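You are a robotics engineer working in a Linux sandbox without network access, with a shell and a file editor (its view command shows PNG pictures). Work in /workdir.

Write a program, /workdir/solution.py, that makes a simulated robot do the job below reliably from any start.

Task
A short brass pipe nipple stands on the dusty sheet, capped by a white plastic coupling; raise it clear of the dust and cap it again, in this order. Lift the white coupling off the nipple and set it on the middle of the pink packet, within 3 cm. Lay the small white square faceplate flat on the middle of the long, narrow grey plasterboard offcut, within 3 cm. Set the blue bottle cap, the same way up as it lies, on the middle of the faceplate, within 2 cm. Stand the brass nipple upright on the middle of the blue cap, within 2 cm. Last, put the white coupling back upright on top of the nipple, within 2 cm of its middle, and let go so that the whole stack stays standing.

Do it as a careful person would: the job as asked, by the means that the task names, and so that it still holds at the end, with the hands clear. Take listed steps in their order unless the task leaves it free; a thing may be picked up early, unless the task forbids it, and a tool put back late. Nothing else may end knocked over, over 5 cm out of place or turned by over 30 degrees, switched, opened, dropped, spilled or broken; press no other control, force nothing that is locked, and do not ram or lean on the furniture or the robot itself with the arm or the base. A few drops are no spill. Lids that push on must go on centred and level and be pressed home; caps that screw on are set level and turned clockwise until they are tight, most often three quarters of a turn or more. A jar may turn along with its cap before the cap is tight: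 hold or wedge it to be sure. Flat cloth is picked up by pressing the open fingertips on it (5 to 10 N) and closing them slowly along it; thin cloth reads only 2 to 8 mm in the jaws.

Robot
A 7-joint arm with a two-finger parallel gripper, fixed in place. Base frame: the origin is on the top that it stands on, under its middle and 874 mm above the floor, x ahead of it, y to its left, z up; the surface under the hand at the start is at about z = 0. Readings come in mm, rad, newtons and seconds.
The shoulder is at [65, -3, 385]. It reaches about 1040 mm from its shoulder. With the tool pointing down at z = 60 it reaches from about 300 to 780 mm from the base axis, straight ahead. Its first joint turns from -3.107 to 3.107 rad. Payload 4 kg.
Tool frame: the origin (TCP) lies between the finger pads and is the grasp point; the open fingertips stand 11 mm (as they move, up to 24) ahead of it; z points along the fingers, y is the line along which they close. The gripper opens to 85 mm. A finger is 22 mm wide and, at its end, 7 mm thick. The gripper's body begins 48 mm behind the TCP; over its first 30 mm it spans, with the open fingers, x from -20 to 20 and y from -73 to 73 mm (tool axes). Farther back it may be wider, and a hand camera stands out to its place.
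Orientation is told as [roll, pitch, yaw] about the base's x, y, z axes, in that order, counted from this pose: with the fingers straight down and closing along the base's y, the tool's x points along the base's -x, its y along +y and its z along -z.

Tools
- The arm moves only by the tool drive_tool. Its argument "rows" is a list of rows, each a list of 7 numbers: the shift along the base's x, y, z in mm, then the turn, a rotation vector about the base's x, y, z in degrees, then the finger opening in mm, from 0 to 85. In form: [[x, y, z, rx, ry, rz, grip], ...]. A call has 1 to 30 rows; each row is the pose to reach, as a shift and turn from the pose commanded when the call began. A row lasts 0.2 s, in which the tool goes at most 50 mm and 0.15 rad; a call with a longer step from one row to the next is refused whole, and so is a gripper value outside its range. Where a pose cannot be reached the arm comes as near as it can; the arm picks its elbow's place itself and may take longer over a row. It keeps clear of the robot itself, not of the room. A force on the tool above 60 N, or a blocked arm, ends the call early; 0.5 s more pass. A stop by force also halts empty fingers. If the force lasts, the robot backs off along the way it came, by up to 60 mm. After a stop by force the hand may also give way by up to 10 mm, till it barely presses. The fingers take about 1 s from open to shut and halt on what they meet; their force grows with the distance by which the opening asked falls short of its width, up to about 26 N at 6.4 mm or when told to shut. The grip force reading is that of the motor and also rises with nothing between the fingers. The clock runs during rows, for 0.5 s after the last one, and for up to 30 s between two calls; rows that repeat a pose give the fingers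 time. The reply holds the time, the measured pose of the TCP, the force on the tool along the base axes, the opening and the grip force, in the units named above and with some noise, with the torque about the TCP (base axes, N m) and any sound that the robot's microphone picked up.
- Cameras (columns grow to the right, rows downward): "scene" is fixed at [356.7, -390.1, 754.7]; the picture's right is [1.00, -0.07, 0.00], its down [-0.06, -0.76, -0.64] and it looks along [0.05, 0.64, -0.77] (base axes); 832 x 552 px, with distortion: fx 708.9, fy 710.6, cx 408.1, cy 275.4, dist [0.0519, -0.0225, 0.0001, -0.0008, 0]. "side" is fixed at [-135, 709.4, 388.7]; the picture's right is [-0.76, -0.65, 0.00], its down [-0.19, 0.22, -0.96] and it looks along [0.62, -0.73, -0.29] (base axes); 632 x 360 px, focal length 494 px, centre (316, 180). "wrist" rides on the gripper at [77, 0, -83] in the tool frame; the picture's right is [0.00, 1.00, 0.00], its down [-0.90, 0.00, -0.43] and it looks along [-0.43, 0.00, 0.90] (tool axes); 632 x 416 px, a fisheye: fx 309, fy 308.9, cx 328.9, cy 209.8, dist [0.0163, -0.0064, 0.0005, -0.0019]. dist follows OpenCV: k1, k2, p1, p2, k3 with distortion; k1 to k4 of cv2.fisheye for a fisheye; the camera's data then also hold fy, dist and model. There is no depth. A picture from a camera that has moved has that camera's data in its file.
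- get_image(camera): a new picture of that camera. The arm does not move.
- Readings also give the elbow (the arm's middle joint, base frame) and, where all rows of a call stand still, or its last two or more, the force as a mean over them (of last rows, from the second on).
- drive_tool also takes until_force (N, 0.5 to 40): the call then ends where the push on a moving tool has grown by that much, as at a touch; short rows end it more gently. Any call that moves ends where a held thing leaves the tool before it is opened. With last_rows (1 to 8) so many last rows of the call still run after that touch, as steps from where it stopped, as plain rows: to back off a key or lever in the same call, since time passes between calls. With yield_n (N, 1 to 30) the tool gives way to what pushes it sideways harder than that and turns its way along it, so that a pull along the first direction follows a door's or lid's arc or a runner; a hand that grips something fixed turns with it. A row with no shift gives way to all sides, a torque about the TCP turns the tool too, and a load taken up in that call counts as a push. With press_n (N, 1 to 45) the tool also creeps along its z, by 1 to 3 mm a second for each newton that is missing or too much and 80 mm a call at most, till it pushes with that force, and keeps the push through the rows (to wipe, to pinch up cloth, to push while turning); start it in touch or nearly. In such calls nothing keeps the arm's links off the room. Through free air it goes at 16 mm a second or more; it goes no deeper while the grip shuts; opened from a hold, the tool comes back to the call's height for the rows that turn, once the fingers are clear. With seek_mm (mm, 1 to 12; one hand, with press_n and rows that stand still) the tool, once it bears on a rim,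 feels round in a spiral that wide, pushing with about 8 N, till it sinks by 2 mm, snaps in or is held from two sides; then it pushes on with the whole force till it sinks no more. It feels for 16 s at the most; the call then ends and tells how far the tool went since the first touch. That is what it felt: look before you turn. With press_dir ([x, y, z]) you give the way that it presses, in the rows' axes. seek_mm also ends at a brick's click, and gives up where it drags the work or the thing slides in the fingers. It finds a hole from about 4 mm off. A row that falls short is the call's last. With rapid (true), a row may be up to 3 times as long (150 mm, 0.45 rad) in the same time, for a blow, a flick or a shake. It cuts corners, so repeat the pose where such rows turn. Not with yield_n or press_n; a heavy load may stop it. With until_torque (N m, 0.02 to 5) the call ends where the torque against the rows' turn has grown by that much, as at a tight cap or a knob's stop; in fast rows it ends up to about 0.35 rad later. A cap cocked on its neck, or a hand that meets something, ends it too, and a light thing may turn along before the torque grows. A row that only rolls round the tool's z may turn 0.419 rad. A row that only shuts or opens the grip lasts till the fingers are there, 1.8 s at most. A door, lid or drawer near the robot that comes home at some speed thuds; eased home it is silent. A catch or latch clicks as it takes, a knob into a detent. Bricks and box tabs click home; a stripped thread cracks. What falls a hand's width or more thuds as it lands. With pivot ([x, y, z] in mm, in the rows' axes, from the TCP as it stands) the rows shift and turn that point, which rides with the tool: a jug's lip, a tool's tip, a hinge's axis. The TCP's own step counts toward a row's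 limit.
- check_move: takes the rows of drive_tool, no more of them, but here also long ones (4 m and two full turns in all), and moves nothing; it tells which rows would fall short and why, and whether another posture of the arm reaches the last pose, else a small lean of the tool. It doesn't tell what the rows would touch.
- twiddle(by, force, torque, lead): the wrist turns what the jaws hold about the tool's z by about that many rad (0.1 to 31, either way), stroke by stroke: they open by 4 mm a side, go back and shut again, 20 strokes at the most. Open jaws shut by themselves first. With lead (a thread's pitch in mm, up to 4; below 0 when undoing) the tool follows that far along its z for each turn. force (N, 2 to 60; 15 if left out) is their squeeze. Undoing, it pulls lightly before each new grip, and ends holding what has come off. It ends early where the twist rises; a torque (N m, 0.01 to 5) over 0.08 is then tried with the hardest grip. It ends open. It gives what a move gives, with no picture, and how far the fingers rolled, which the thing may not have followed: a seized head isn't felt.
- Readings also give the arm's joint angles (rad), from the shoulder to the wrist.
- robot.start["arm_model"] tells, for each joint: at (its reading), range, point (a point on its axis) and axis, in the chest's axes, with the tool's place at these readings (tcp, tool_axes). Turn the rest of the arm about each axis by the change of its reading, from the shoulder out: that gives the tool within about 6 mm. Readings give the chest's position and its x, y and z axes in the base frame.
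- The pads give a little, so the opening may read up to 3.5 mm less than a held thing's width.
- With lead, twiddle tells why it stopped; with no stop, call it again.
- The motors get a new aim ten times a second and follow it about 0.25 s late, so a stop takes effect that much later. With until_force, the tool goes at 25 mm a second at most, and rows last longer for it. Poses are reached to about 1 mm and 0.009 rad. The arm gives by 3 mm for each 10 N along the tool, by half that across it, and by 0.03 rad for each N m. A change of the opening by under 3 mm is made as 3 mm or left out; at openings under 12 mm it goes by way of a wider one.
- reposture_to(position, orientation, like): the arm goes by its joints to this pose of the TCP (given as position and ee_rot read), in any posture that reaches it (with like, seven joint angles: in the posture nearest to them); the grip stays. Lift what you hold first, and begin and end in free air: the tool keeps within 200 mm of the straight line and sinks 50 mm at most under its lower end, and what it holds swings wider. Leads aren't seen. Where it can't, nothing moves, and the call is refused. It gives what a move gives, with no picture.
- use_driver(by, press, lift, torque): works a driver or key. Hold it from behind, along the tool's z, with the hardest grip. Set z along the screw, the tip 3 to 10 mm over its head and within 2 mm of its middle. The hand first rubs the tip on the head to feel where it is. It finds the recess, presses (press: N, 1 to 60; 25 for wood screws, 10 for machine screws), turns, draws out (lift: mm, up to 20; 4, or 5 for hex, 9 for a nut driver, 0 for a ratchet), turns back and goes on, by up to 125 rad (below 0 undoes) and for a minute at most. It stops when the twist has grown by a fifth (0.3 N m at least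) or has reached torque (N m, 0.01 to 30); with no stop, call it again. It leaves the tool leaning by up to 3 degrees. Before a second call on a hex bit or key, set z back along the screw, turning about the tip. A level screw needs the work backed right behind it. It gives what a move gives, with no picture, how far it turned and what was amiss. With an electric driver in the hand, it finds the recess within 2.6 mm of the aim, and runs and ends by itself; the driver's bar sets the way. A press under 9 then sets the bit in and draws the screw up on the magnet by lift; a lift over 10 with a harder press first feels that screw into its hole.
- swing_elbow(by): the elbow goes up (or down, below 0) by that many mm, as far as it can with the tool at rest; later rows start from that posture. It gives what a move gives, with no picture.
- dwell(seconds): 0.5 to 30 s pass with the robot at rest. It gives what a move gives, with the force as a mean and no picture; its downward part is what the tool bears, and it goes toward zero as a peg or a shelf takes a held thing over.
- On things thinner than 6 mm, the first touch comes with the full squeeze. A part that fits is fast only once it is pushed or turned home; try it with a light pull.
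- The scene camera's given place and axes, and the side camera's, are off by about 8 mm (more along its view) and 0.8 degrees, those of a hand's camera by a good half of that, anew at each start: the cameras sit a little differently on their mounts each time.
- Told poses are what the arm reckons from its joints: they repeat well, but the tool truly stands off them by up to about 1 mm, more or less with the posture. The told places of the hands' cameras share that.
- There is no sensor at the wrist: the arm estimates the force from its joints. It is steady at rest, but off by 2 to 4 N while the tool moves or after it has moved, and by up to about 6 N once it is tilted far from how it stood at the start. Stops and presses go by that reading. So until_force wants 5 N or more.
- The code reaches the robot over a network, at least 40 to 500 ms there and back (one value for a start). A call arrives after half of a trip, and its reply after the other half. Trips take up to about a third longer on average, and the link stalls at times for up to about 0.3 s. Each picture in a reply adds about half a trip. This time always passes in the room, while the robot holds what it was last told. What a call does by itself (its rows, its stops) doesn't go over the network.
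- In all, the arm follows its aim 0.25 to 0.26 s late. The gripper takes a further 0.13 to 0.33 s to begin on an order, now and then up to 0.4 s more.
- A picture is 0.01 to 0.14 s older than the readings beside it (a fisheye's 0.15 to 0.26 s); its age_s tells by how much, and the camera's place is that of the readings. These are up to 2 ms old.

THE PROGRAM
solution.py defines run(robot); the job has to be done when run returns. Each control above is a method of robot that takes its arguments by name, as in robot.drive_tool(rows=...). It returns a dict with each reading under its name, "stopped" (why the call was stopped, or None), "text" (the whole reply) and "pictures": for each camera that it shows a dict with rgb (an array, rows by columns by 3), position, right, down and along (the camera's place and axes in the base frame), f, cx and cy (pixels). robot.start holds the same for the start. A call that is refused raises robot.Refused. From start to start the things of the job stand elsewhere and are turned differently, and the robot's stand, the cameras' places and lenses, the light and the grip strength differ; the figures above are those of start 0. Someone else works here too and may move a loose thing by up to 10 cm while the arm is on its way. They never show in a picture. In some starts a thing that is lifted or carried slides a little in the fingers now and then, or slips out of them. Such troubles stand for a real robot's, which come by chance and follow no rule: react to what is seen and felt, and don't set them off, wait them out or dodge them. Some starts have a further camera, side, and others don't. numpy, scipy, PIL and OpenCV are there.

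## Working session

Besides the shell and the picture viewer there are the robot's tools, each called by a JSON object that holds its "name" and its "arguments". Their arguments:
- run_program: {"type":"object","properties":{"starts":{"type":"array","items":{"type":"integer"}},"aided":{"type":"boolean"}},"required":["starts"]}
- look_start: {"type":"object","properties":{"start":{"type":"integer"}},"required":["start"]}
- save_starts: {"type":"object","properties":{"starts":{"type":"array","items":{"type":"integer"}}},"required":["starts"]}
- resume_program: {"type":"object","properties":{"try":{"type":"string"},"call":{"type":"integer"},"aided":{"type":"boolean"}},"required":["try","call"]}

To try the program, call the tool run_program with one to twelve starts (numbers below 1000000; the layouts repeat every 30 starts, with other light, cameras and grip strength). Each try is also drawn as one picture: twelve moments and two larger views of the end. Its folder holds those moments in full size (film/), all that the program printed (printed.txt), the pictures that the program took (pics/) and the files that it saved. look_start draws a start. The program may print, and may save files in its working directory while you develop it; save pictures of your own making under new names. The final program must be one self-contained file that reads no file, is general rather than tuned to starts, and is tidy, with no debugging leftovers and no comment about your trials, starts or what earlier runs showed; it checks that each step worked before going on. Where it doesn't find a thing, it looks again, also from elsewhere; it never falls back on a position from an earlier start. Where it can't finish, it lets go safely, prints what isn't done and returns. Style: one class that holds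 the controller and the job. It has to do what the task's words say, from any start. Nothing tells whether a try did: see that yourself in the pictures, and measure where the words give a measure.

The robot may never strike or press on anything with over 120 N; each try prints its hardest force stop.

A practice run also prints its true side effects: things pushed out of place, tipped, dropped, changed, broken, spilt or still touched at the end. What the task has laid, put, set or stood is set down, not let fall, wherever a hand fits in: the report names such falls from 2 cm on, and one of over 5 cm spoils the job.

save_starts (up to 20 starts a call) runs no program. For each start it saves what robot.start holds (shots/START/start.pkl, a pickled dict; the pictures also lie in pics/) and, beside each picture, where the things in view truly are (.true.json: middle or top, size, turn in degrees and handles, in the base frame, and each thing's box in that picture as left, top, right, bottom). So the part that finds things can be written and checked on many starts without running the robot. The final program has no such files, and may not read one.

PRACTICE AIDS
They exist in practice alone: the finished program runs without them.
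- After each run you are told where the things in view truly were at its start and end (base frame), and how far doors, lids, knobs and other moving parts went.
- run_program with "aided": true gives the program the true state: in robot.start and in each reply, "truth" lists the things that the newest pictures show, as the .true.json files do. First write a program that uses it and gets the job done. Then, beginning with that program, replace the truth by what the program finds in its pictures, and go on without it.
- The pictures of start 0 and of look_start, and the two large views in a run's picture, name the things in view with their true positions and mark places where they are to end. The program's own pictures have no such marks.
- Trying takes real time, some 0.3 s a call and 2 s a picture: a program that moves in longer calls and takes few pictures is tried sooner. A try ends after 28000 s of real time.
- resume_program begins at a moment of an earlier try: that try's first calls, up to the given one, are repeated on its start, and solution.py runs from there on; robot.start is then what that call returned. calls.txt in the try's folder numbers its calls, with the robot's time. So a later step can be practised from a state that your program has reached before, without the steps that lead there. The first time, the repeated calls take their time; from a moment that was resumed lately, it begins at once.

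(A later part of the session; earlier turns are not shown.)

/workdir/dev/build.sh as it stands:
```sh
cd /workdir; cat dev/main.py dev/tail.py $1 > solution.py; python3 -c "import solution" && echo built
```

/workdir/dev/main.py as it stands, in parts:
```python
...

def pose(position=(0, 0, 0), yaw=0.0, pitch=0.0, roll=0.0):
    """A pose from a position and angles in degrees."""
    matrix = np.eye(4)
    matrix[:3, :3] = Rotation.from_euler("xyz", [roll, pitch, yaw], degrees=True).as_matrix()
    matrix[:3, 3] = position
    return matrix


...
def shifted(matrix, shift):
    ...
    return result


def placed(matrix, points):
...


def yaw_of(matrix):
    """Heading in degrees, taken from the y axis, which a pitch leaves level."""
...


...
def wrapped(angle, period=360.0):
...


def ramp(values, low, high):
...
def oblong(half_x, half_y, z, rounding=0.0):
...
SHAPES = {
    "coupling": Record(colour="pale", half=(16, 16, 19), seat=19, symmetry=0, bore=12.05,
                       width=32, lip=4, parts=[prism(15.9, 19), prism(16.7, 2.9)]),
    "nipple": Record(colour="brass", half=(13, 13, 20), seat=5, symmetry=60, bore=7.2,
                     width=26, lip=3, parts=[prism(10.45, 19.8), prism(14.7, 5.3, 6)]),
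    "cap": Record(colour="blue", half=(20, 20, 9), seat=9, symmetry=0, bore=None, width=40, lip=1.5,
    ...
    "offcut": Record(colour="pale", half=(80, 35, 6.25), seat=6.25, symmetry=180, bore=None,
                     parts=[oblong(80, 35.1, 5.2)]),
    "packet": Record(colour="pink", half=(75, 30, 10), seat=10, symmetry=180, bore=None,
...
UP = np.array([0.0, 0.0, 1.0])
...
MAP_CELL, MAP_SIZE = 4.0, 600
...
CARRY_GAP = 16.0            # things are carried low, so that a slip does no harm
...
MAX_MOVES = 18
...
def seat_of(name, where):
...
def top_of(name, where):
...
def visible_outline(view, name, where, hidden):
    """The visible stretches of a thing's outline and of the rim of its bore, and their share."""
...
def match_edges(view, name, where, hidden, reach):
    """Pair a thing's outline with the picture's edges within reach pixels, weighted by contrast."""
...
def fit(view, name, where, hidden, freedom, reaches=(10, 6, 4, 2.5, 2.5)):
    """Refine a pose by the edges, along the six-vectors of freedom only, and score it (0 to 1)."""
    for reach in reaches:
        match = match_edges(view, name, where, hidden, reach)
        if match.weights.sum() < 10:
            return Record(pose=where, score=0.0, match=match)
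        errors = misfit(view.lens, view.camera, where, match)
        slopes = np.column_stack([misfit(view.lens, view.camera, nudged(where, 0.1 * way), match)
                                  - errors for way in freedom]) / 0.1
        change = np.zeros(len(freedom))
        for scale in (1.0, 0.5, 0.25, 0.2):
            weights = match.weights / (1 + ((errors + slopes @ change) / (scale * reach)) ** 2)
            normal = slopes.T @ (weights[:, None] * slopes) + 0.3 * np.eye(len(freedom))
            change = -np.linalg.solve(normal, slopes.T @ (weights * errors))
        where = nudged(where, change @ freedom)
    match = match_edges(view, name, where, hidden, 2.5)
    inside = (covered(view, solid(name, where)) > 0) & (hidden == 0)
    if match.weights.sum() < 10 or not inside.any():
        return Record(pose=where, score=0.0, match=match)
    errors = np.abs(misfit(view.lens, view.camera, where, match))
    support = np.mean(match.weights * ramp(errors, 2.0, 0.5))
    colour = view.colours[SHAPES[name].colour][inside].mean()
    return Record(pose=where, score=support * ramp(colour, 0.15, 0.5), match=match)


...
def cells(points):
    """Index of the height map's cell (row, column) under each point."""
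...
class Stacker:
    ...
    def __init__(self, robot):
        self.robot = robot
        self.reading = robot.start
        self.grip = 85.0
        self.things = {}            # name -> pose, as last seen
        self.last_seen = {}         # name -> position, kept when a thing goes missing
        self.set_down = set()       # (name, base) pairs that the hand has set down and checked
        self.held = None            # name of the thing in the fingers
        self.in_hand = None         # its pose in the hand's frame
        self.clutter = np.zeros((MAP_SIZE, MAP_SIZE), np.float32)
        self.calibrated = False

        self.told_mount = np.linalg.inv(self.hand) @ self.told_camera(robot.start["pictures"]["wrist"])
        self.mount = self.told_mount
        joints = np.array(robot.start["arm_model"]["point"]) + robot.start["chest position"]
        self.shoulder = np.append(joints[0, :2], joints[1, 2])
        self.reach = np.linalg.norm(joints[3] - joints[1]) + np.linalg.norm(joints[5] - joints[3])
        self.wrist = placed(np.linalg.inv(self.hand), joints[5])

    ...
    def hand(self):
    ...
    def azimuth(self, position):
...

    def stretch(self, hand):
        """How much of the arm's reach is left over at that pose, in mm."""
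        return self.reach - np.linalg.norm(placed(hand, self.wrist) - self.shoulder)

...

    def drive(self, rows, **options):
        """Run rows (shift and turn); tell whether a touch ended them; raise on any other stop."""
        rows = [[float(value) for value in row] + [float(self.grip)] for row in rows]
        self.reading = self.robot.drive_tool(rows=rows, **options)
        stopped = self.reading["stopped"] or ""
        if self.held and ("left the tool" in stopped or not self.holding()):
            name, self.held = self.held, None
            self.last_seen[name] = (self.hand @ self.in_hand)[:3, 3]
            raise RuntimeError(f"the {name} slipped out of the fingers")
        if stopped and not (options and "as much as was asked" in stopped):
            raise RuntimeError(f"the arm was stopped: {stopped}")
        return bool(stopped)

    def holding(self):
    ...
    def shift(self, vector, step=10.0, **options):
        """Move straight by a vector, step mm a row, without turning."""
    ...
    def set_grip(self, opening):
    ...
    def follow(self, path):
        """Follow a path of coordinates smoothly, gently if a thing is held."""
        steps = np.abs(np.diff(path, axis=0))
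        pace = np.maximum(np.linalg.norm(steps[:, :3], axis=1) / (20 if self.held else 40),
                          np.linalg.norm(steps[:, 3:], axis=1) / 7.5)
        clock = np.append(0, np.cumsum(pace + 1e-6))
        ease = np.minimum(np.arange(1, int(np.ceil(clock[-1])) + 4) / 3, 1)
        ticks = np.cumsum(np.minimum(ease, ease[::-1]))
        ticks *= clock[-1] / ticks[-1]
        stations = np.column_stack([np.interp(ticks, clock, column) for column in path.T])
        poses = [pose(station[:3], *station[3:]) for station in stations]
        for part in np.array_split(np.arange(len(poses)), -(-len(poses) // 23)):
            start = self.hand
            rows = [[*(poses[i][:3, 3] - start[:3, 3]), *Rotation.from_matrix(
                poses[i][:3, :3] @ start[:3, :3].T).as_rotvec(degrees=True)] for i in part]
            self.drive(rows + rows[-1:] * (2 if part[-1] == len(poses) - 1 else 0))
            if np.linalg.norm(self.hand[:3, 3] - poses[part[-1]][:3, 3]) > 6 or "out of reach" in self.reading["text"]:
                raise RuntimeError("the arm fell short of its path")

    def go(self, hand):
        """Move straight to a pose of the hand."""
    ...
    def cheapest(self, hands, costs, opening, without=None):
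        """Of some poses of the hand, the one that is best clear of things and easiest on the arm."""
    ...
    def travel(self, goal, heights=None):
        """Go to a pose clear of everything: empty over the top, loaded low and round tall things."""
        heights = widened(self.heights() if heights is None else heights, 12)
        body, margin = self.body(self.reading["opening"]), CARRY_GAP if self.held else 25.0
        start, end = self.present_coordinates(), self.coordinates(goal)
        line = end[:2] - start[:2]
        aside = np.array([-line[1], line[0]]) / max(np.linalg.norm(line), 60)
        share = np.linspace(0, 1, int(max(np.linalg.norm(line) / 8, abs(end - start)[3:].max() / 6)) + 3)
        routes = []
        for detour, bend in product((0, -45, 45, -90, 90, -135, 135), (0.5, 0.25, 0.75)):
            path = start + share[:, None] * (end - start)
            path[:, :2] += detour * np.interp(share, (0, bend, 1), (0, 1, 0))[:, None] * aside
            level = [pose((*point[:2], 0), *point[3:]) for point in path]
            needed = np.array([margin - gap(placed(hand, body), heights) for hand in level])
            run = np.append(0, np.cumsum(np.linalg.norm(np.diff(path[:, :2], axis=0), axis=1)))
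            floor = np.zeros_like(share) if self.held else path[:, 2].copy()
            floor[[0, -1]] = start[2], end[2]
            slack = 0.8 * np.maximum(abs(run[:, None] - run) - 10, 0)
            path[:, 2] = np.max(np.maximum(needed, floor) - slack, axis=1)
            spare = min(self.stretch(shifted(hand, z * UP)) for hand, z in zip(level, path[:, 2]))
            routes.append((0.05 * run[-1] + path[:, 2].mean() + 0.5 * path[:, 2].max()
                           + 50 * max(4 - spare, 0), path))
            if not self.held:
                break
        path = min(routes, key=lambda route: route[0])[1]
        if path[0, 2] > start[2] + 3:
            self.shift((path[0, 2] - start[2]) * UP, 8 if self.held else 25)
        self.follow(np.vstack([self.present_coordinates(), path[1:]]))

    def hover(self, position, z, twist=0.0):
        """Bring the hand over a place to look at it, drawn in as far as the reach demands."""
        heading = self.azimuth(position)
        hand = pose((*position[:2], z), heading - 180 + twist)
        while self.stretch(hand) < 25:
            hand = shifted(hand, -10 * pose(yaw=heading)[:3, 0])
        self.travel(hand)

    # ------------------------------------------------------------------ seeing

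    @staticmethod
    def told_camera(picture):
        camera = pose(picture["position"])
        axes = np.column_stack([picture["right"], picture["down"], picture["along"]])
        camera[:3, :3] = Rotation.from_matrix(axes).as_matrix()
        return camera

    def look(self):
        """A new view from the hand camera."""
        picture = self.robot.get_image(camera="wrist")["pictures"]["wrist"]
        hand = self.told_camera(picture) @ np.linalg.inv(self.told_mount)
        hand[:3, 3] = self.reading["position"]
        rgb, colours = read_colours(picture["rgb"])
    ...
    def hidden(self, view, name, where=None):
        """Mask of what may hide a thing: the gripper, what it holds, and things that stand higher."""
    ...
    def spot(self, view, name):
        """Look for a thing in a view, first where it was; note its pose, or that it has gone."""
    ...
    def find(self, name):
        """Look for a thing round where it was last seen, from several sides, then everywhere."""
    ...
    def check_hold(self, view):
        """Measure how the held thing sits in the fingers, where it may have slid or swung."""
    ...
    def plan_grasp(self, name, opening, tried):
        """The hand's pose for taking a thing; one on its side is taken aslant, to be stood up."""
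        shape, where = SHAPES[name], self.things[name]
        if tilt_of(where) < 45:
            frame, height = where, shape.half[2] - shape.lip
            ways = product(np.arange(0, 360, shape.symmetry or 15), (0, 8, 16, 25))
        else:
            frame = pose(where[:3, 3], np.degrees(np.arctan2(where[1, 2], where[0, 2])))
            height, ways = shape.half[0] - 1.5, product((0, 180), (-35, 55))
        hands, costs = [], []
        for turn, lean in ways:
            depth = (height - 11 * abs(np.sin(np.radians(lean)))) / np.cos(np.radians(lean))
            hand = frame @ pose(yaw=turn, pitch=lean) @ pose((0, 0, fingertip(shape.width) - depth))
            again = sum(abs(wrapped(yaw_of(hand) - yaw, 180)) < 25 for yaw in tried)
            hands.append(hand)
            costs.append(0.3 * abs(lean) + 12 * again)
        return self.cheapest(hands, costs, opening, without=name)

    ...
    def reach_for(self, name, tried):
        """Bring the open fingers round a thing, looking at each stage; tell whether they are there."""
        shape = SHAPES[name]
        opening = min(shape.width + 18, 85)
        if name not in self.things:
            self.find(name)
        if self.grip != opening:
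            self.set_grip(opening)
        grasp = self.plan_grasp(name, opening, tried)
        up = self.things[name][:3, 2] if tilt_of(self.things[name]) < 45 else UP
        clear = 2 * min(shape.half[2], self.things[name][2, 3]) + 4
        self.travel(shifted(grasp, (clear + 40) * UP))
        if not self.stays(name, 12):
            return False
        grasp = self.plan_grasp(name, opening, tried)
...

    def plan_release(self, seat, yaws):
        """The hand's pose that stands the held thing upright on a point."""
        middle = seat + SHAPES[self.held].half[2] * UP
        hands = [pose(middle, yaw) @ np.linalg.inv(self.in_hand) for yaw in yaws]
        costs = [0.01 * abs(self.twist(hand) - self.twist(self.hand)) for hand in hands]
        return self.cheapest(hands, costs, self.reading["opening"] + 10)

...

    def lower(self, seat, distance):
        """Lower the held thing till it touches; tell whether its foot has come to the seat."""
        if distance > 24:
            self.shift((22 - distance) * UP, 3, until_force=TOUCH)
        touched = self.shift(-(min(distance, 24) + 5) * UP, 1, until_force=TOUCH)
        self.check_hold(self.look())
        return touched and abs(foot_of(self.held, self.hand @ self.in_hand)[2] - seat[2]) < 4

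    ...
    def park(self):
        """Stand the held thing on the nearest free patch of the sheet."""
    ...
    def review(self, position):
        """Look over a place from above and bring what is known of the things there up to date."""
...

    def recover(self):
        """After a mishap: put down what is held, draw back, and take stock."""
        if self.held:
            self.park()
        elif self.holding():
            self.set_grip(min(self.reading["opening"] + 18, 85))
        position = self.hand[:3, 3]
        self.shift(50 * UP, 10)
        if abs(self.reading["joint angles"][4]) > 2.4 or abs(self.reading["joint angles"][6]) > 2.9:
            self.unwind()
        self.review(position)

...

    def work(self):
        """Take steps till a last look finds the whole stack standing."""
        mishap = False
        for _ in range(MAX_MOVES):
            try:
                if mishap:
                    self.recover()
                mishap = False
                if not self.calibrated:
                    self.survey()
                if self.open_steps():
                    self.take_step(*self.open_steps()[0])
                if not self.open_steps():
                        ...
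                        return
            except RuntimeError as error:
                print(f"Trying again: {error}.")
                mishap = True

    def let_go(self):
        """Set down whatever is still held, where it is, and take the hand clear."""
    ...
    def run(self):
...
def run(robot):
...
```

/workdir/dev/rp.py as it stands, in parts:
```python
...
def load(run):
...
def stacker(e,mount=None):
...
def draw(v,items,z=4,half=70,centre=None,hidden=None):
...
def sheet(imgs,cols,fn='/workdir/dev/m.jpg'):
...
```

```bash
cd /workdir/dev && cat > t6.py <<'EOF'
from rp import *
import re
runs=sorted(glob.glob('/workdir/runs/00[78]_*'))
V={'offcut':[],'packet':[]}
for d in runs:
    L=load(d); mount=L[-1]['mount']
    final={}
    for e in L:
        if e['cal']:
            for k in V:
                if k in e['things']: final[k]=e['things'][k]
    for n,e in enumerate(L[:48]):
        s,v=stacker(e,mount)
        for k in V:
            w=final[k]; h=s.hidden(v,k,w)
            if M.visible_outline(v,k,w,h)[1]>0.4 and np.linalg.norm(v.hand[:2,3]-w[:2,3])<200: V[k].append((d[-8:],n,v,w,h))
ob=M.oblong
variants={'offcut':{'top':[ob(80,35.1,5.2)],'top6':[ob(80,35,6.25)],'box':[np.vstack([ob(80,35,6.25),ob(80,35,-6.25)])],'box2':[np.vstack([ob(80,35,5.5),ob(80,35,-5)])],'half':[np.vstack([ob(80,35,5.5),ob(80,35,0)])]},
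'packet':{'now':M.SHAPES['packet'].parts}}
for k in V:
    for nm,parts in variants[k].items():
        M.SHAPES[k].parts=parts
        sc=np.array([M.fit(v,k,w,h,M.SLIDE).score for _,_,v,w,h in V[k]])
        print(k,nm,len(sc),np.round(np.percentile(sc,[0,2,10,25,50,90]),2),[(V[k][i][0],V[k][i][1]) for i in np.argsort(sc)[:4]])
M.SHAPES['offcut'].parts=variants['offcut']['top']
ims=[]
for k in V:
    R=[M.fit(v,k,w,h,M.SLIDE) for _,_,v,w,h in V[k]]
    o=np.argsort([r.score for r in R])
    for i in o[[0,3,12]]:
        ims.append(draw(V[k][i][2],[(k,R[i].pose)],2,125,hidden=V[k][i][4]))
sheet(ims,3)
EOF
python3 t6.py
```

```text
bash:  2640 Killed                     python3 t6.py
```

View /workdir/dev/m.jpg

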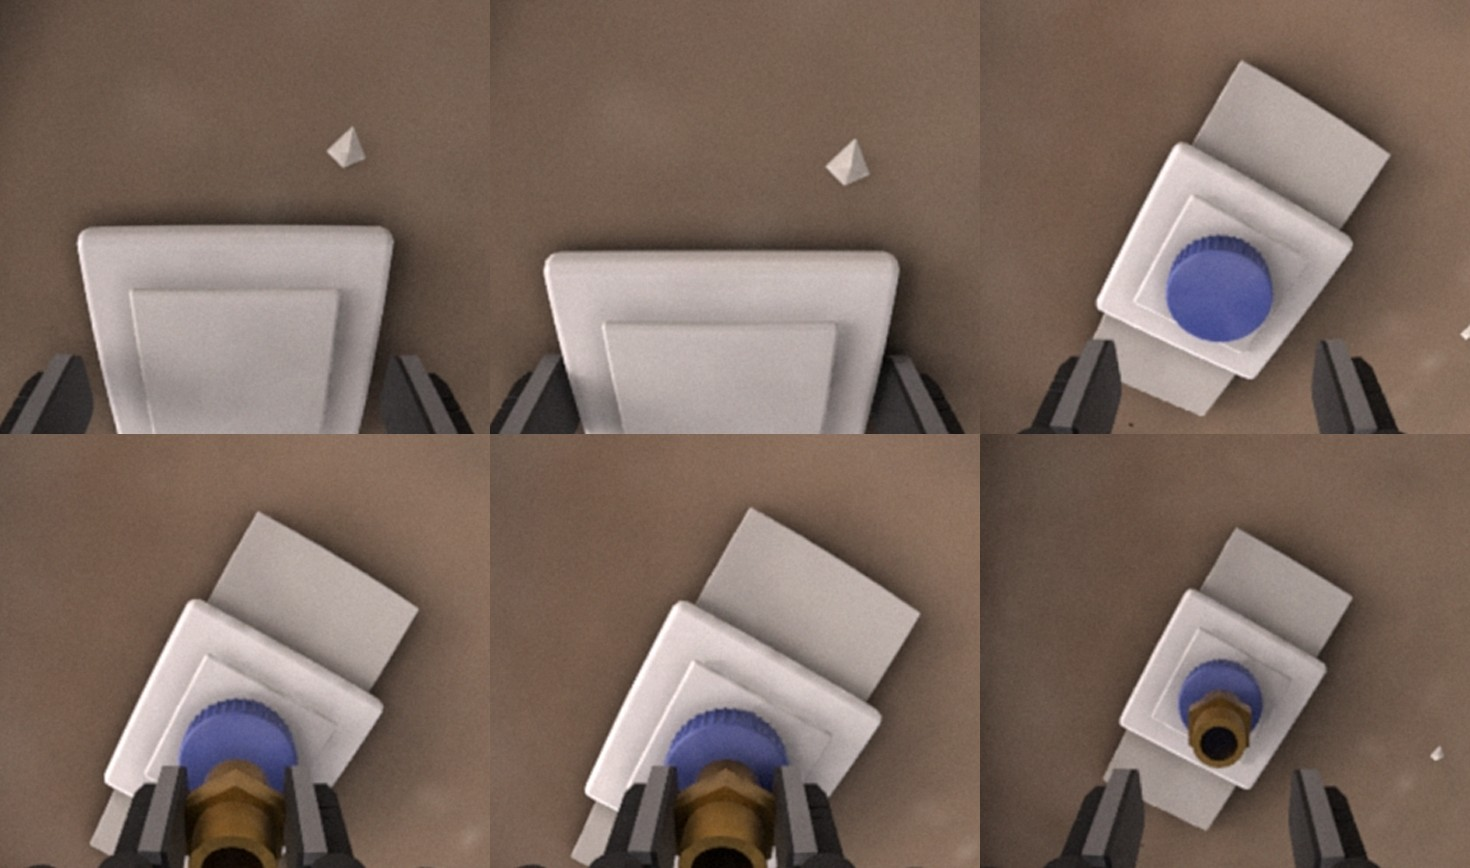

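```bash
cd /workdir/dev && cat /sys/fs/cgroup/memory.max 2>/dev/null; nproc; cat > t6.py <<'EOF'
from rp import *
runs=sorted(glob.glob('/workdir/runs/00[78]_*'))
ob=M.oblong
variants={'offcut':{'top':[ob(80,35.1,5.2)],'top6':[ob(80,35,6.25)],'box':[np.vstack([ob(80,35,6.25),ob(80,35,-6.25)])],'box2':[np.vstack([ob(80,35,5.5),ob(80,35,-5)])],'half':[np.vstack([ob(80,35,5.5),ob(80,35,0)])]},
'packet':{'now':M.SHAPES['packet'].parts}}
S={}; P={k:[] for k in variants}
for d in runs:
    L=load(d); mount=L[-1]['mount']
    final={}
    for e in L:
        if e['cal']:
            for k in variants:
                if k in e['things']: final[k]=e['things'][k]
    for n,e in enumerate(L[:48]):
        s,v=stacker(e,mount)
        for k in variants:
            w=final[k]; h=s.hidden(v,k,w)
            if M.visible_outline(v,k,w,h)[1]>0.4 and np.linalg.norm(v.hand[:2,3]-w[:2,3])<200:
                for nm,parts in list(variants[k].items())[::-1]:
                    M.SHAPES[k].parts=parts; r=M.fit(v,k,w,h,M.SLIDE)
                    S.setdefault((k,nm),[]).append((r.score,d[-7:],n))
                if r.score<0.8: P[k].append((r.score,draw(v,[(k,r.pose)],2,125,hidden=h)))
for key,l in S.items():
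    print(key,len(l),np.round(np.percentile([x[0] for x in l],[0,2,10,25,50,90]),2),[x[1:] for x in sorted(l)[:4]])
ims=[]
for k in P:
    l=sorted(P[k],key=lambda x:x[0]); ims+=[l[i][1] for i in (0,3,min(12,len(l)-1))]
sheet(ims,3)
EOF
python3 t6.py
```

```text
2
('packet', 'now') 143 [0.69 0.74 0.76 0.78 0.84 0.95] [('start14', 15), ('start14', 21), ('_start1', 42), ('start14', 12)]
('offcut', 'half') 177 [0.56 0.58 0.64 0.87 0.99 1.  ] [('start14', 13), ('_start3', 6), ('start14', 12), ('_start0', 15)]
('offcut', 'box2') 177 [0.76 0.79 0.94 0.98 0.99 1.  ] [('start21', 37), ('start14', 39), ('start21', 42), ('start21', 43)]
('offcut', 'box') 177 [0.7  0.75 0.86 0.92 0.97 1.  ] [('start21', 21), ('_start0', 20), ('_start0', 21), ('start21', 37)]
('offcut', 'top6') 177 [0.46 0.56 0.67 0.85 0.95 0.99] [('_start2', 2), ('_start3', 2), ('start19', 6), ('start21', 3)]
('offcut', 'top') 177 [0.52 0.59 0.7  0.93 0.99 1.  ] [('start19', 6), ('start21', 3), ('_start2', 2), ('start14', 14)]
```

View /workdir/dev/m.jpg

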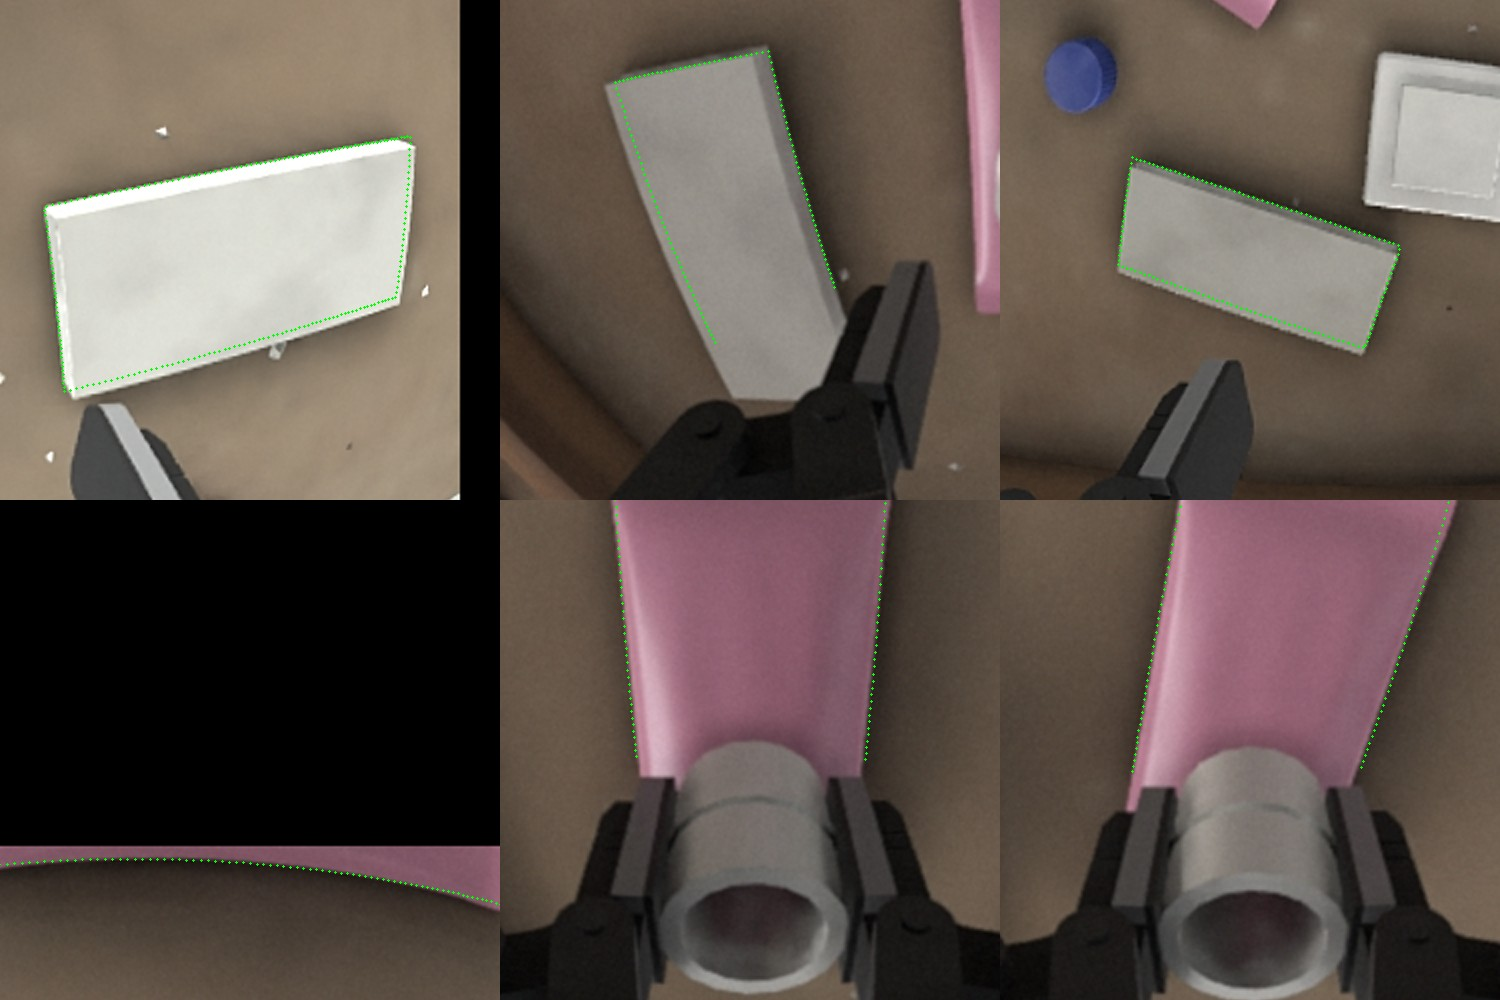

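```bash
cd /workdir/dev && cat > ed.py <<'EOF'
class Ed:
    def __init__(s,f='/workdir/dev/main.py'): s.f=f; s.s=open(f).read()
    def __call__(s,a,b):
        assert s.s.count(a)==1,(s.s.count(a),a)
        s.s=s.s.replace(a,b)
    def between(s,a,b,new):
        assert s.s.count(a)==1,(s.s.count(a),a)
        i=s.s.index(a); j=s.s.index(b,i+1); s.s=s.s[:i]+new+s.s[j:]
    def save(s): open(s.f,'w').write(s.s)
EOF
python3 - <<'EOF'
from ed import Ed
rep=Ed()
rep("parts=[oblong(80, 35.1, 5.2)]","parts=[np.vstack([oblong(80, 35, -5.2), oblong(80, 35, 5.5)])]")
rep('''    match = match_edges(view, name, where, hidden, 2.5)
    inside''','''    slack = 2.0 if name == "packet" else 1.0  # a soft packet keeps its shape only roughly
    match = match_edges(view, name, where, hidden, 2.5 * slack)
    inside''')
rep("ramp(errors, 2.0, 0.5))","ramp(errors / slack, 2.0, 0.5))")
rep('''        self.reach = np.linalg.norm(joints[3] - joints[1]) + np.linalg.norm(joints[5] - joints[3])
''','''        upper, fore = np.linalg.norm(joints[[3, 5]] - joints[[1, 3]], axis=1)
        self.reach = upper + fore
        self.fold = abs(upper + fore * np.exp(1j * robot.start["arm_model"]["range"][3][1]))
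''')
rep.between("    def stretch(self, hand):","    def drive(",'''    def leeway(self, hand):
        """How far the wrist is, at that pose, from the arm's longest and shortest reach (mm)."""
        distance = np.linalg.norm(placed(hand, self.wrist) - self.shoulder)
        return min(self.reach - distance, distance - self.fold)

    def within_reach(self, hand, leeway):
        """The pose, drawn in or pushed out as far as the arm's reach demands."""
        outward = pose(yaw=self.azimuth(hand[:3, 3]))[:3, 0]
        options = [shifted(hand, way * outward) for way in sorted(range(-400, 200, 5), key=abs)]
        return next((option for option in options if self.leeway(option) >= leeway), hand)

    def awkwardness(self, hand):
        """A cost that grows toward the ends of the wrist's turn and of the arm's reach."""
        twist = abs(self.twist(hand))
        spare = min(self.leeway(shifted(hand, rise * UP)) for rise in (0, 45, 90))
        return (0.02 * twist + 0.5 * max(twist - 105, 0) + 0.2 * max(25 - spare, 0)
                + 1000 * (spare < 4 or twist > 160))

''')
rep('''            if np.linalg.norm(self.hand[:3, 3] - poses[part[-1]][:3, 3]) > 6 or "out of reach" in self.reading["text"]:
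''','''            miss = np.linalg.norm((self.hand - poses[part[-1]])[:3, 3])
            if miss > 6 or "out of reach" in self.reading["text"]:
''')
rep('''            spare = min(self.stretch(shifted(hand, z * UP)) for hand, z in zip(level, path[:, 2]))
            routes.append((0.05 * run[-1] + path[:, 2].mean() + 0.5 * path[:, 2].max()
                           + 50 * max(4 - spare, 0), path))
            if not self.held:
                break
''','''            strain = sum(max(8 - self.leeway(shifted(hand, z * UP)), 0)
                         for hand, z in zip(level, path[:, 2]))
            routes.append((0.05 * run[-1] + path[:, 2].mean() + 0.5 * path[:, 2].max() + 10 * strain, path))
            if not self.held and strain == 0:
                break
''')
rep.between("    def hover(self","    # ------------------------------------------------------------------ seeing",'''    def hover(self, position, z, twist=0.0):
        """Bring the hand over a place, or as near as it reaches, to look at it."""
        self.travel(self.within_reach(pose((*position[:2], z), self.azimuth(position) - 180 + twist), 40))

    def unwind(self):
        """Bring the arm back to its plain posture, elbow up, high over the sheet."""
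        self.shift(max(240 - self.hand[2, 3], 1) * UP, 15)
        heading = np.radians(self.azimuth(self.hand[:3, 3]))
        x, y = self.shoulder[:2] + 0.6 * self.reach * np.array([np.cos(heading), np.sin(heading)])
        try:
            self.reading = self.robot.reposture_to(
                position=[float(x), float(y), 260.0],
                orientation=[0.0, 0.0, float(wrapped(heading - np.pi, 2 * np.pi))],
                like=[float(heading), 0.5, 0.0, 1.75, 0.0, 0.9, 0.0])
        except self.robot.Refused as refusal:
            print(f"The arm stays as it is: {refusal}")

    def wound_up(self):
        """Has the elbow swung far aside, or has the wrist rolled far round?"""
        return bool(np.any(np.abs(self.reading["joint angles"])[2::2] > (1.3, 1.7, 2.8)))

''')
rep("(0, 8, 16, 25))","(0, 4, 8, 16, 25))")
rep('''        if name not in self.things:
            self.find(name)
        if self.grip != opening:''','''        if self.wound_up():
            self.unwind()
        if name not in self.things:
            self.find(name)
        if self.grip != opening:''')
rep.between("    def plan_release(self","    def lower(self",'''    def plan_release(self, seat, yaws, standoff=0.0):
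        """The hand's pose that stands the held thing upright on a point."""
        middle = seat + SHAPES[self.held].half[2] * UP
        hands = [pose(middle, yaw) @ np.linalg.inv(self.in_hand) for yaw in yaws]
        costs = [0.01 * abs(self.twist(hand) - self.twist(self.hand))
                 + min(self.awkwardness(hand @ pose((standoff, 0, 0))), 20) for hand in hands]
        return self.cheapest(hands, costs, self.reading["opening"] + 10)

    def approach(self, base):
        """Carry the held thing to where the camera sees its base; give the yaw for setting it down."""
        shape = SHAPES[base]
        turns, standoff = ((0, 180), 0) if shape.symmetry == 180 else (range(0, 360, 15), 35)
        for _ in range(5):
            if base not in self.things:
                self.find(base)
            where = self.things[base]
            release = self.plan_release(seat_of(base, where), yaw_of(where) + np.array(turns), standoff)
            over = placed(pose(yaw=yaw_of(release)), (standoff, 0, shape.half[2] - shape.seat + CARRY_GAP + 4))
            heights = self.heights()
            around = np.zeros_like(heights)  # the base may have been pushed aside since it was seen
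            cv2.circle(around, tuple(map(int, cells(where[:3, 3])[::-1])), int(110 / MAP_CELL),
                       float(min(top_of(base, where), 22) - 8), -1)
            self.travel(self.within_reach(shifted(release, over), 8), np.maximum(heights, around))
            view = self.look()
            self.check_hold(view)
            if self.spot(view, base) and np.linalg.norm((self.things[base] - where)[:3, 3]) < 10:
                return yaw_of(release)
        raise RuntimeError(f"the {base} is not seen steadily")

''')
rep.between("    def recover(self):","    def work(self):",'''    def recover(self, mishaps):
        """After so many mishaps in a row: put down what is held, draw back, and take stock."""
        if self.held:
            if mishaps > 2:
                self.unwind()
            self.park()
        elif self.holding():
            self.set_grip(min(self.reading["opening"] + 18, 85))
        position = self.hand[:3, 3]
        self.shift(50 * UP, 10)
        if self.wound_up() or mishaps > 2:
            self.unwind()
        self.review(position)

''')
rep('''        mishap = False
        for _ in range(MAX_MOVES):
            try:
                if mishap:
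                    self.recover()
                mishap = False
''','''        mishaps = 0
        for _ in range(MAX_MOVES):
            try:
                if mishaps:
                    self.recover(mishaps)
''')
rep('''                        return
            except RuntimeError as error:
                print(f"Trying again: {error}.")
                mishap = True
''','''                        return
                mishaps = 0
            except RuntimeError as error:
                print(f"Trying again: {error}.")
                mishaps += 1
''')
rep.save()
EOF
grep -n stretch main.py; cat > inject.py <<'EOF'


# ==== development: staged slips ====
# start position -> list of (thing, base, share of the carry, tilt in degrees)
STAGED = __PLAN__
class Inj(Dev):
    def __init__(s,robot):
        super().__init__(robot); s.plan=[]; s.base=None
        for p,plan in STAGED:
            if np.linalg.norm(np.subtract(p,robot.start['position']))<2: s.plan=list(plan)
        s.p('PLAN',s.plan)
    def approach(s,base):
        s.base=base
        try: return super().approach(base)
        finally: s.base=None
    def follow(s,path):
        if s.plan and s.held==s.plan[0][0] and s.base==s.plan[0][1]:
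            _,_,share,tilt=s.plan.pop(0); s.p('! STAGED SLIP',s.held,share,tilt)
            k=max(2,int(len(path)*share)) if share<=1 else len(path)
            super().follow(path[:k])
            if share>1: s.go(s.hand@pose((-35+share,0,0)))
            if tilt: s.go(s.hand@pose(pitch=tilt))
            g=s.grip; s.robot.drive_tool(rows=[[0,0,0,0,0,0,min(g+22,85)]]*6)
            s.drive([[0,0,5*i,0,0,0] for i in range(1,4)])
        super().follow(path)
Dev=Inj
EOF
cat > stage.py <<'EOF'
import sys,pickle,subprocess
plans=eval(sys.argv[1])
P=[(pickle.load(open(f'/workdir/shots/{k}/start.pkl','rb'))['position'],v) for k,v in plans.items()]
open('/workdir/dev/_inj.py','w').write(open('/workdir/dev/inject.py').read().replace('__PLAN__',repr(P)))
subprocess.run('sh /workdir/dev/build.sh dev/_inj.py',shell=True)
EOF
python3 stage.py "{4:[('coupling','packet',0.5,40)], 7:[('nipple','cap',0.4,-40)], 8:[('faceplate','offcut',0.75,0)], 9:[('cap','faceplate',0.95,0)], 10:[('coupling','nipple',1,0)], 12:[('nipple','cap',1,0)]}"
```

```text
232:    """The visible stretches of a thing's outline and of the rim of its bore, and their share."""
241:    stretches, total = [], 0
253:        stretches.append((loop[free], pixels[free], normals[free], colour))
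254:    return stretches, sum(len(stretch[0]) for stretch in stretches) / max(total, 1)
259:    stretches, visible = visible_outline(view, name, where, hidden)
263:    for points, pixels, normals, colour in stretches:
built
```

{"name": "run_program", "arguments": {"starts": [0,21,4,7,8,9,10,12], "aided": true}}

```text
start 0: the program ran to its end; ended at 298 s after 175 calls; force stops 0; side effects: none; picture: runs/009_start0/film.png
truly, at the start (base frame, mm): white pipe coupling middle [750.0, 220.0, 44.0], turned 180.0 degrees; wall plug packet middle [638.0, 8.0, 10.0], turned -45.0 degrees; blank faceplate middle [365.0, 26.0, 5.0], turned 109.0 degrees; plasterboard offcut middle [326.0, 142.0, 6.0], turned -169.0 degrees; bottle cap middle [668.0, 186.0, 9.0], turned -163.0 degrees; brass nipple middle [750.0, 220.0, 20.0], turned 180.0 degrees; red-tipped batten middle [400.0, 412.0, 29.0], turned -159.0 degrees; black pipe socket middle [124.0, 545.0, 29.0], turned 180.0 degrees; plaster flake middle [160.0, 120.0, 3.0], turned -71.0 degrees
truly, at the end (base frame, mm): white pipe coupling middle [327.0, 143.0, 84.0], turned -120.0 degrees; wall plug packet middle [638.0, 8.0, 10.0], turned -45.0 degrees; blank faceplate middle [327.0, 142.0, 17.0], turned 102.0 degrees; plasterboard offcut middle [326.0, 142.0, 6.0], turned -169.0 degrees; bottle cap middle [326.0, 143.0, 30.0], turned -150.0 degrees; brass nipple middle [327.0, 143.0, 59.0], turned 162.0 degrees; plaster flake middle [240.0, 19.0, 3.0], turned -113.0 degrees; plaster flake middle [160.0, 120.0, 3.0], turned -71.0 degrees; red-tipped batten middle [400.0, 412.0, 29.0], turned -159.0 degrees
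truly, parts that move: moisture meter switch turns from 0 (shut) to 90 (open) degrees: 0 at the start, 0 to 0 on the way, 0 at the end; drywall screw gun clutch ring turns from 0 (shut) to 360 (open) degrees: 0 at the start, 0 to 0 on the way, 0 at the end
Trying again: the faceplate slipped out of the fingers.
Trying again: the cap slipped out of the fingers.
Done: the stack stands, with the coupling back on the nipple.

start 21: the program ran to its end; ended at 278 s after 131 calls; force stops 0; side effects: none; picture: runs/009_start21/film.png
truly, at the start (base frame, mm): white pipe coupling middle [750.0, 220.0, 44.0], turned 180.0 degrees; wall plug packet middle [666.0, -11.0, 10.0], turned -31.0 degrees; blank faceplate middle [376.0, -3.0, 5.0], turned 140.0 degrees; plasterboard offcut middle [324.0, 128.0, 6.0], turned -9.0 degrees; bottle cap middle [733.0, 167.0, 9.0], turned -62.0 degrees; brass nipple middle [750.0, 220.0, 20.0], turned 180.0 degrees
truly, at the end (base frame, mm): white pipe coupling middle [325.0, 129.0, 84.0], turned -67.0 degrees; wall plug packet middle [666.0, -11.0, 10.0], turned -31.0 degrees; blank faceplate middle [324.0, 128.0, 17.0], turned 171.0 degrees; plasterboard offcut middle [324.0, 128.0, 6.0], turned -9.0 degrees; bottle cap middle [324.0, 128.0, 30.0], turned -40.0 degrees; brass nipple middle [324.0, 129.0, 59.0], turned -127.0 degrees; plaster flake middle [240.0, 19.0, 3.0], turned -113.0 degrees; plaster flake middle [160.0, 120.0, 3.0], turned -71.0 degrees; red-tipped batten middle [400.0, 412.0, 29.0], turned -159.0 degrees; plaster flake middle [-90.0, 129.0, 3.0], turned 88.0 degrees
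truly, parts that move: drywall screw gun clutch ring turns from 0 (shut) to 360 (open) degrees: 0 at the start, 0 to 0 on the way, 0 at the end
Done: the stack stands, with the coupling back on the nipple.

start 4: the program ran to its end; ended at 341 s after 181 calls; force stops 0; side effects: none; picture: runs/009_start4/film.png
truly, at the start (base frame, mm): white pipe coupling middle [750.0, 220.0, 44.0], turned 180.0 degrees; wall plug packet middle [506.0, -51.0, 10.0], turned -35.0 degrees; blank faceplate middle [367.0, 8.0, 5.0], turned 83.0 degrees; plasterboard offcut middle [480.0, 220.0, 6.0], turned 180.0 degrees; bottle cap middle [633.0, 188.0, 9.0], turned -106.0 degrees; brass nipple middle [750.0, 220.0, 20.0], turned 180.0 degrees; red-tipped batten middle [400.0, 413.0, 29.0], turned -159.0 degrees; plaster flake middle [160.0, 120.0, 3.0], turned -71.0 degrees; black pipe socket middle [123.0, 545.0, 29.0], turned 180.0 degrees; plaster flake middle [240.0, 19.0, 3.0], turned -113.0 degrees
truly, at the end (base frame, mm): white pipe coupling middle [481.0, 221.0, 84.0], turned -117.0 degrees; wall plug packet middle [506.0, -51.0, 10.0], turned -35.0 degrees; blank faceplate middle [481.0, 221.0, 17.0], turned 90.0 degrees; plasterboard offcut middle [480.0, 220.0, 6.0], turned -180.0 degrees; bottle cap middle [481.0, 221.0, 30.0], turned -92.0 degrees; brass nipple middle [482.0, 222.0, 59.0], turned -178.0 degrees; red-tipped batten middle [400.0, 413.0, 29.0], turned -159.0 degrees; plaster flake middle [240.0, 19.0, 3.0], turned -113.0 degrees; plaster flake middle [160.0, 120.0, 3.0], turned -71.0 degrees
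Trying again: the coupling slipped out of the fingers.
Done: the stack stands, with the coupling back on the nipple.

start 7: the program ran to its end; ended at 287 s after 151 calls; force stops 0; side effects: none; picture: runs/009_start7/film.png
truly, at the start (base frame, mm): white pipe coupling middle [750.0, 220.0, 44.0], turned 180.0 degrees; wall plug packet middle [649.0, -29.0, 10.0], turned -95.0 degrees; blank faceplate middle [427.0, -19.0, 5.0], turned 171.0 degrees; plasterboard offcut middle [480.0, 220.0, 6.0], turned 180.0 degrees; bottle cap middle [567.0, 127.0, 9.0], turned -57.0 degrees; brass nipple middle [750.0, 220.0, 20.0], turned 180.0 degrees; red-tipped batten middle [400.0, 412.0, 29.0], turned -159.0 degrees; black waste pipe middle [423.0, 697.0, 36.0], turned 180.0 degrees
truly, at the end (base frame, mm): white pipe coupling middle [482.0, 221.0, 84.0], turned -166.0 degrees; wall plug packet middle [649.0, -29.0, 10.0], turned -95.0 degrees; blank faceplate middle [481.0, 220.0, 17.0], turned 180.0 degrees; plasterboard offcut middle [480.0, 220.0, 6.0], turned 180.0 degrees; bottle cap middle [482.0, 220.0, 30.0], turned -42.0 degrees; brass nipple middle [482.0, 221.0, 59.0], turned -122.0 degrees; red-tipped batten middle [400.0, 412.0, 29.0], turned -159.0 degrees; plaster flake middle [240.0, 19.0, 3.0], turned -113.0 degrees; plaster flake middle [160.0, 120.0, 3.0], turned -71.0 degrees
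truly, parts that move: drywall screw gun clutch ring turns from 0 (shut) to 360 (open) degrees: 0 at the start, 0 to 0 on the way, 0 at the end
Trying again: the arm fell short of its path.
Done: the stack stands, with the coupling back on the nipple.

start 8: the program ran to its end; ended at 274 s after 160 calls; force stops 0; side effects: none; picture: runs/009_start8/film.png
truly, at the start (base frame, mm): white pipe coupling middle [750.0, 220.0, 44.0], turned 180.0 degrees; wall plug packet middle [618.0, 4.0, 10.0], turned 47.0 degrees; blank faceplate middle [433.0, -30.0, 5.0], turned 169.0 degrees; plasterboard offcut middle [395.0, 83.0, 6.0], turned -3.0 degrees; bottle cap middle [554.0, 186.0, 9.0], turned -134.0 degrees; brass nipple middle [750.0, 220.0, 20.0], turned 180.0 degrees; plaster flake middle [240.0, 19.0, 3.0], turned -113.0 degrees; work gloves middle [903.0, 40.0, 13.0], turned 0.0 degrees
truly, at the end (base frame, mm): white pipe coupling middle [397.0, 84.0, 84.0], turned 141.0 degrees; wall plug packet middle [618.0, 4.0, 10.0], turned 47.0 degrees; blank faceplate middle [396.0, 83.0, 17.0], turned 177.0 degrees; plasterboard offcut middle [395.0, 83.0, 6.0], turned -3.0 degrees; bottle cap middle [397.0, 83.0, 30.0], turned -136.0 degrees; brass nipple middle [397.0, 84.0, 59.0], turned -167.0 degrees; plaster flake middle [240.0, 19.0, 3.0], turned -113.0 degrees; plaster flake middle [160.0, 120.0, 3.0], turned -71.0 degrees; red-tipped batten middle [400.0, 412.0, 29.0], turned -159.0 degrees
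truly, parts that move: moisture meter switch turns from 0 (shut) to 90 (open) degrees: 0 at the start, 0 to 0 on the way, 0 at the end
Trying again: the faceplate slipped out of the fingers.
Done: the stack stands, with the coupling back on the nipple.

start 9: the program ran to its end; ended at 228 s after 147 calls; force stops 0; side effects: none; picture: runs/009_start9/film.png
truly, at the start (base frame, mm): white pipe coupling middle [750.0, 220.0, 44.0], turned 180.0 degrees; wall plug packet middle [575.0, -38.0, 10.0], turned -152.0 degrees; blank faceplate middle [399.0, -52.0, 5.0], turned 9.0 degrees; plasterboard offcut middle [474.0, 153.0, 6.0], turned 174.0 degrees; bottle cap middle [638.0, 134.0, 9.0], turned -122.0 degrees; brass nipple middle [750.0, 220.0, 20.0], turned 180.0 degrees; red-tipped batten middle [400.0, 412.0, 29.0], turned -159.0 degrees; plaster flake middle [160.0, 120.0, 3.0], turned -71.0 degrees; plaster flake middle [240.0, 19.0, 3.0], turned -113.0 degrees; black pipe socket middle [124.0, 545.0, 29.0], turned 180.0 degrees
truly, at the end (base frame, mm): white pipe coupling middle [475.0, 152.0, 84.0], turned 132.0 degrees; wall plug packet middle [575.0, -38.0, 10.0], turned -152.0 degrees; blank faceplate middle [475.0, 153.0, 17.0], turned 84.0 degrees; plasterboard offcut middle [474.0, 153.0, 6.0], turned 174.0 degrees; bottle cap middle [476.0, 153.0, 30.0], turned -104.0 degrees; brass nipple middle [476.0, 153.0, 59.0], turned -157.0 degrees; red-tipped batten middle [400.0, 412.0, 29.0], turned -159.0 degrees; plaster flake middle [240.0, 19.0, 3.0], turned -113.0 degrees; plaster flake middle [160.0, 120.0, 3.0], turned -71.0 degrees
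truly, parts that move: moisture meter switch turns from 0 (shut) to 90 (open) degrees: 0 at the start, 0 to 0 on the way, 0 at the end
Trying again: the cap slipped out of the fingers.
Done: the stack stands, with the coupling back on the nipple.

start 10: the program ran to its end; ended at 2152 s after 1237 calls; force stops 0; side effects: white pipe coupling was dropped, not set down; picture: runs/009_start10/film.png
truly, at the start (base frame, mm): white pipe coupling middle [750.0, 220.0, 44.0], turned 180.0 degrees; wall plug packet middle [601.0, 12.0, 10.0], turned -145.0 degrees; blank faceplate middle [418.0, -44.0, 5.0], turned -4.0 degrees; plasterboard offcut middle [356.0, 101.0, 6.0], turned -45.0 degrees; bottle cap middle [669.0, 168.0, 9.0], turned 107.0 degrees; brass nipple middle [750.0, 220.0, 20.0], turned 180.0 degrees; plaster flake middle [240.0, 19.0, 3.0], turned -113.0 degrees
truly, at the end (base frame, mm): white pipe coupling middle [277.0, 49.0, 15.0], turned -83.0 degrees; wall plug packet middle [601.0, 12.0, 10.0], turned -145.0 degrees; blank faceplate middle [357.0, 101.0, 17.0], turned 45.0 degrees; plasterboard offcut middle [356.0, 101.0, 6.0], turned -45.0 degrees; bottle cap middle [357.0, 101.0, 31.0], turned 107.0 degrees; brass nipple middle [357.0, 100.0, 60.0], turned 167.0 degrees; plaster flake middle [240.0, 19.0, 3.0], turned -113.0 degrees; plaster flake middle [160.0, 120.0, 3.0], turned -71.0 degrees; red-tipped batten middle [400.0, 412.0, 29.0], turned -159.0 degrees
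truly, parts that move: moisture meter switch turns from 0 (shut) to 90 (open) degrees: 0 at the start, 0 to 0 on the way, 0 at the end; far right hatch screw slides from 0 (shut) to 16 (open) mm: 0 at the start, 0 to 0 on the way, 0 at the end
Trying again: the coupling slipped out of the fingers.
Trying again: the fingers did not get round the coupling.
Trying again: the fingers did not get round the coupling.
Trying again: the fingers did not get round the coupling.
Trying again: the fingers did not get round the coupling.
Trying again: the fingers did not get round the coupling.
Trying again: the fingers did not get round the coupling.
Trying again: the fingers did not get round the coupling.
Trying again: the fingers did not get round the coupling.
Trying again: the fingers did not get round the coupling.
Trying again: the fingers did not get round the coupling.
Trying again: the fingers did not get round the coupling.
Trying again: the fingers did not get round the coupling.
Trying again: the fingers did not get round the coupling.
Not done: coupling on nipple

start 12: the program ran to its end; ended at 508 s after 308 calls; force stops 0; side effects: none; picture: runs/009_start12/film.png
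truly, at the start (base frame, mm): white pipe coupling middle [750.0, 220.0, 44.0], turned 180.0 degrees; wall plug packet middle [430.0, 72.0, 10.0], turned 95.0 degrees; blank faceplate middle [594.0, 22.0, 5.0], turned -33.0 degrees; plasterboard offcut middle [480.0, 220.0, 6.0], turned 180.0 degrees; bottle cap middle [680.0, 185.0, 9.0], turned -164.0 degrees; brass nipple middle [750.0, 220.0, 20.0], turned 180.0 degrees; plaster flake middle [240.0, 19.0, 3.0], turned -113.0 degrees
truly, at the end (base frame, mm): white pipe coupling middle [488.0, 225.0, 84.0], turned -166.0 degrees; wall plug packet middle [430.0, 72.0, 10.0], turned 95.0 degrees; blank faceplate middle [481.0, 220.0, 17.0], turned 0.0 degrees; plasterboard offcut middle [480.0, 220.0, 6.0], turned 180.0 degrees; bottle cap middle [488.0, 225.0, 30.0], turned -150.0 degrees; brass nipple middle [489.0, 225.0, 59.0], turned 179.0 degrees; red-tipped batten middle [400.0, 412.0, 29.0], turned -159.0 degrees; plaster flake middle [240.0, 19.0, 3.0], turned -113.0 degrees; plaster flake middle [160.0, 120.0, 3.0], turned -71.0 degrees
truly, parts that move: moisture meter switch turns from 0 (shut) to 90 (open) degrees: 0 at the start, 0 to 0 on the way, 0 at the end
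Trying again: the nipple slipped out of the fingers.
Trying again: the fingers did not get round the nipple.
Done: the stack stands, with the coupling back on the nipple.
```

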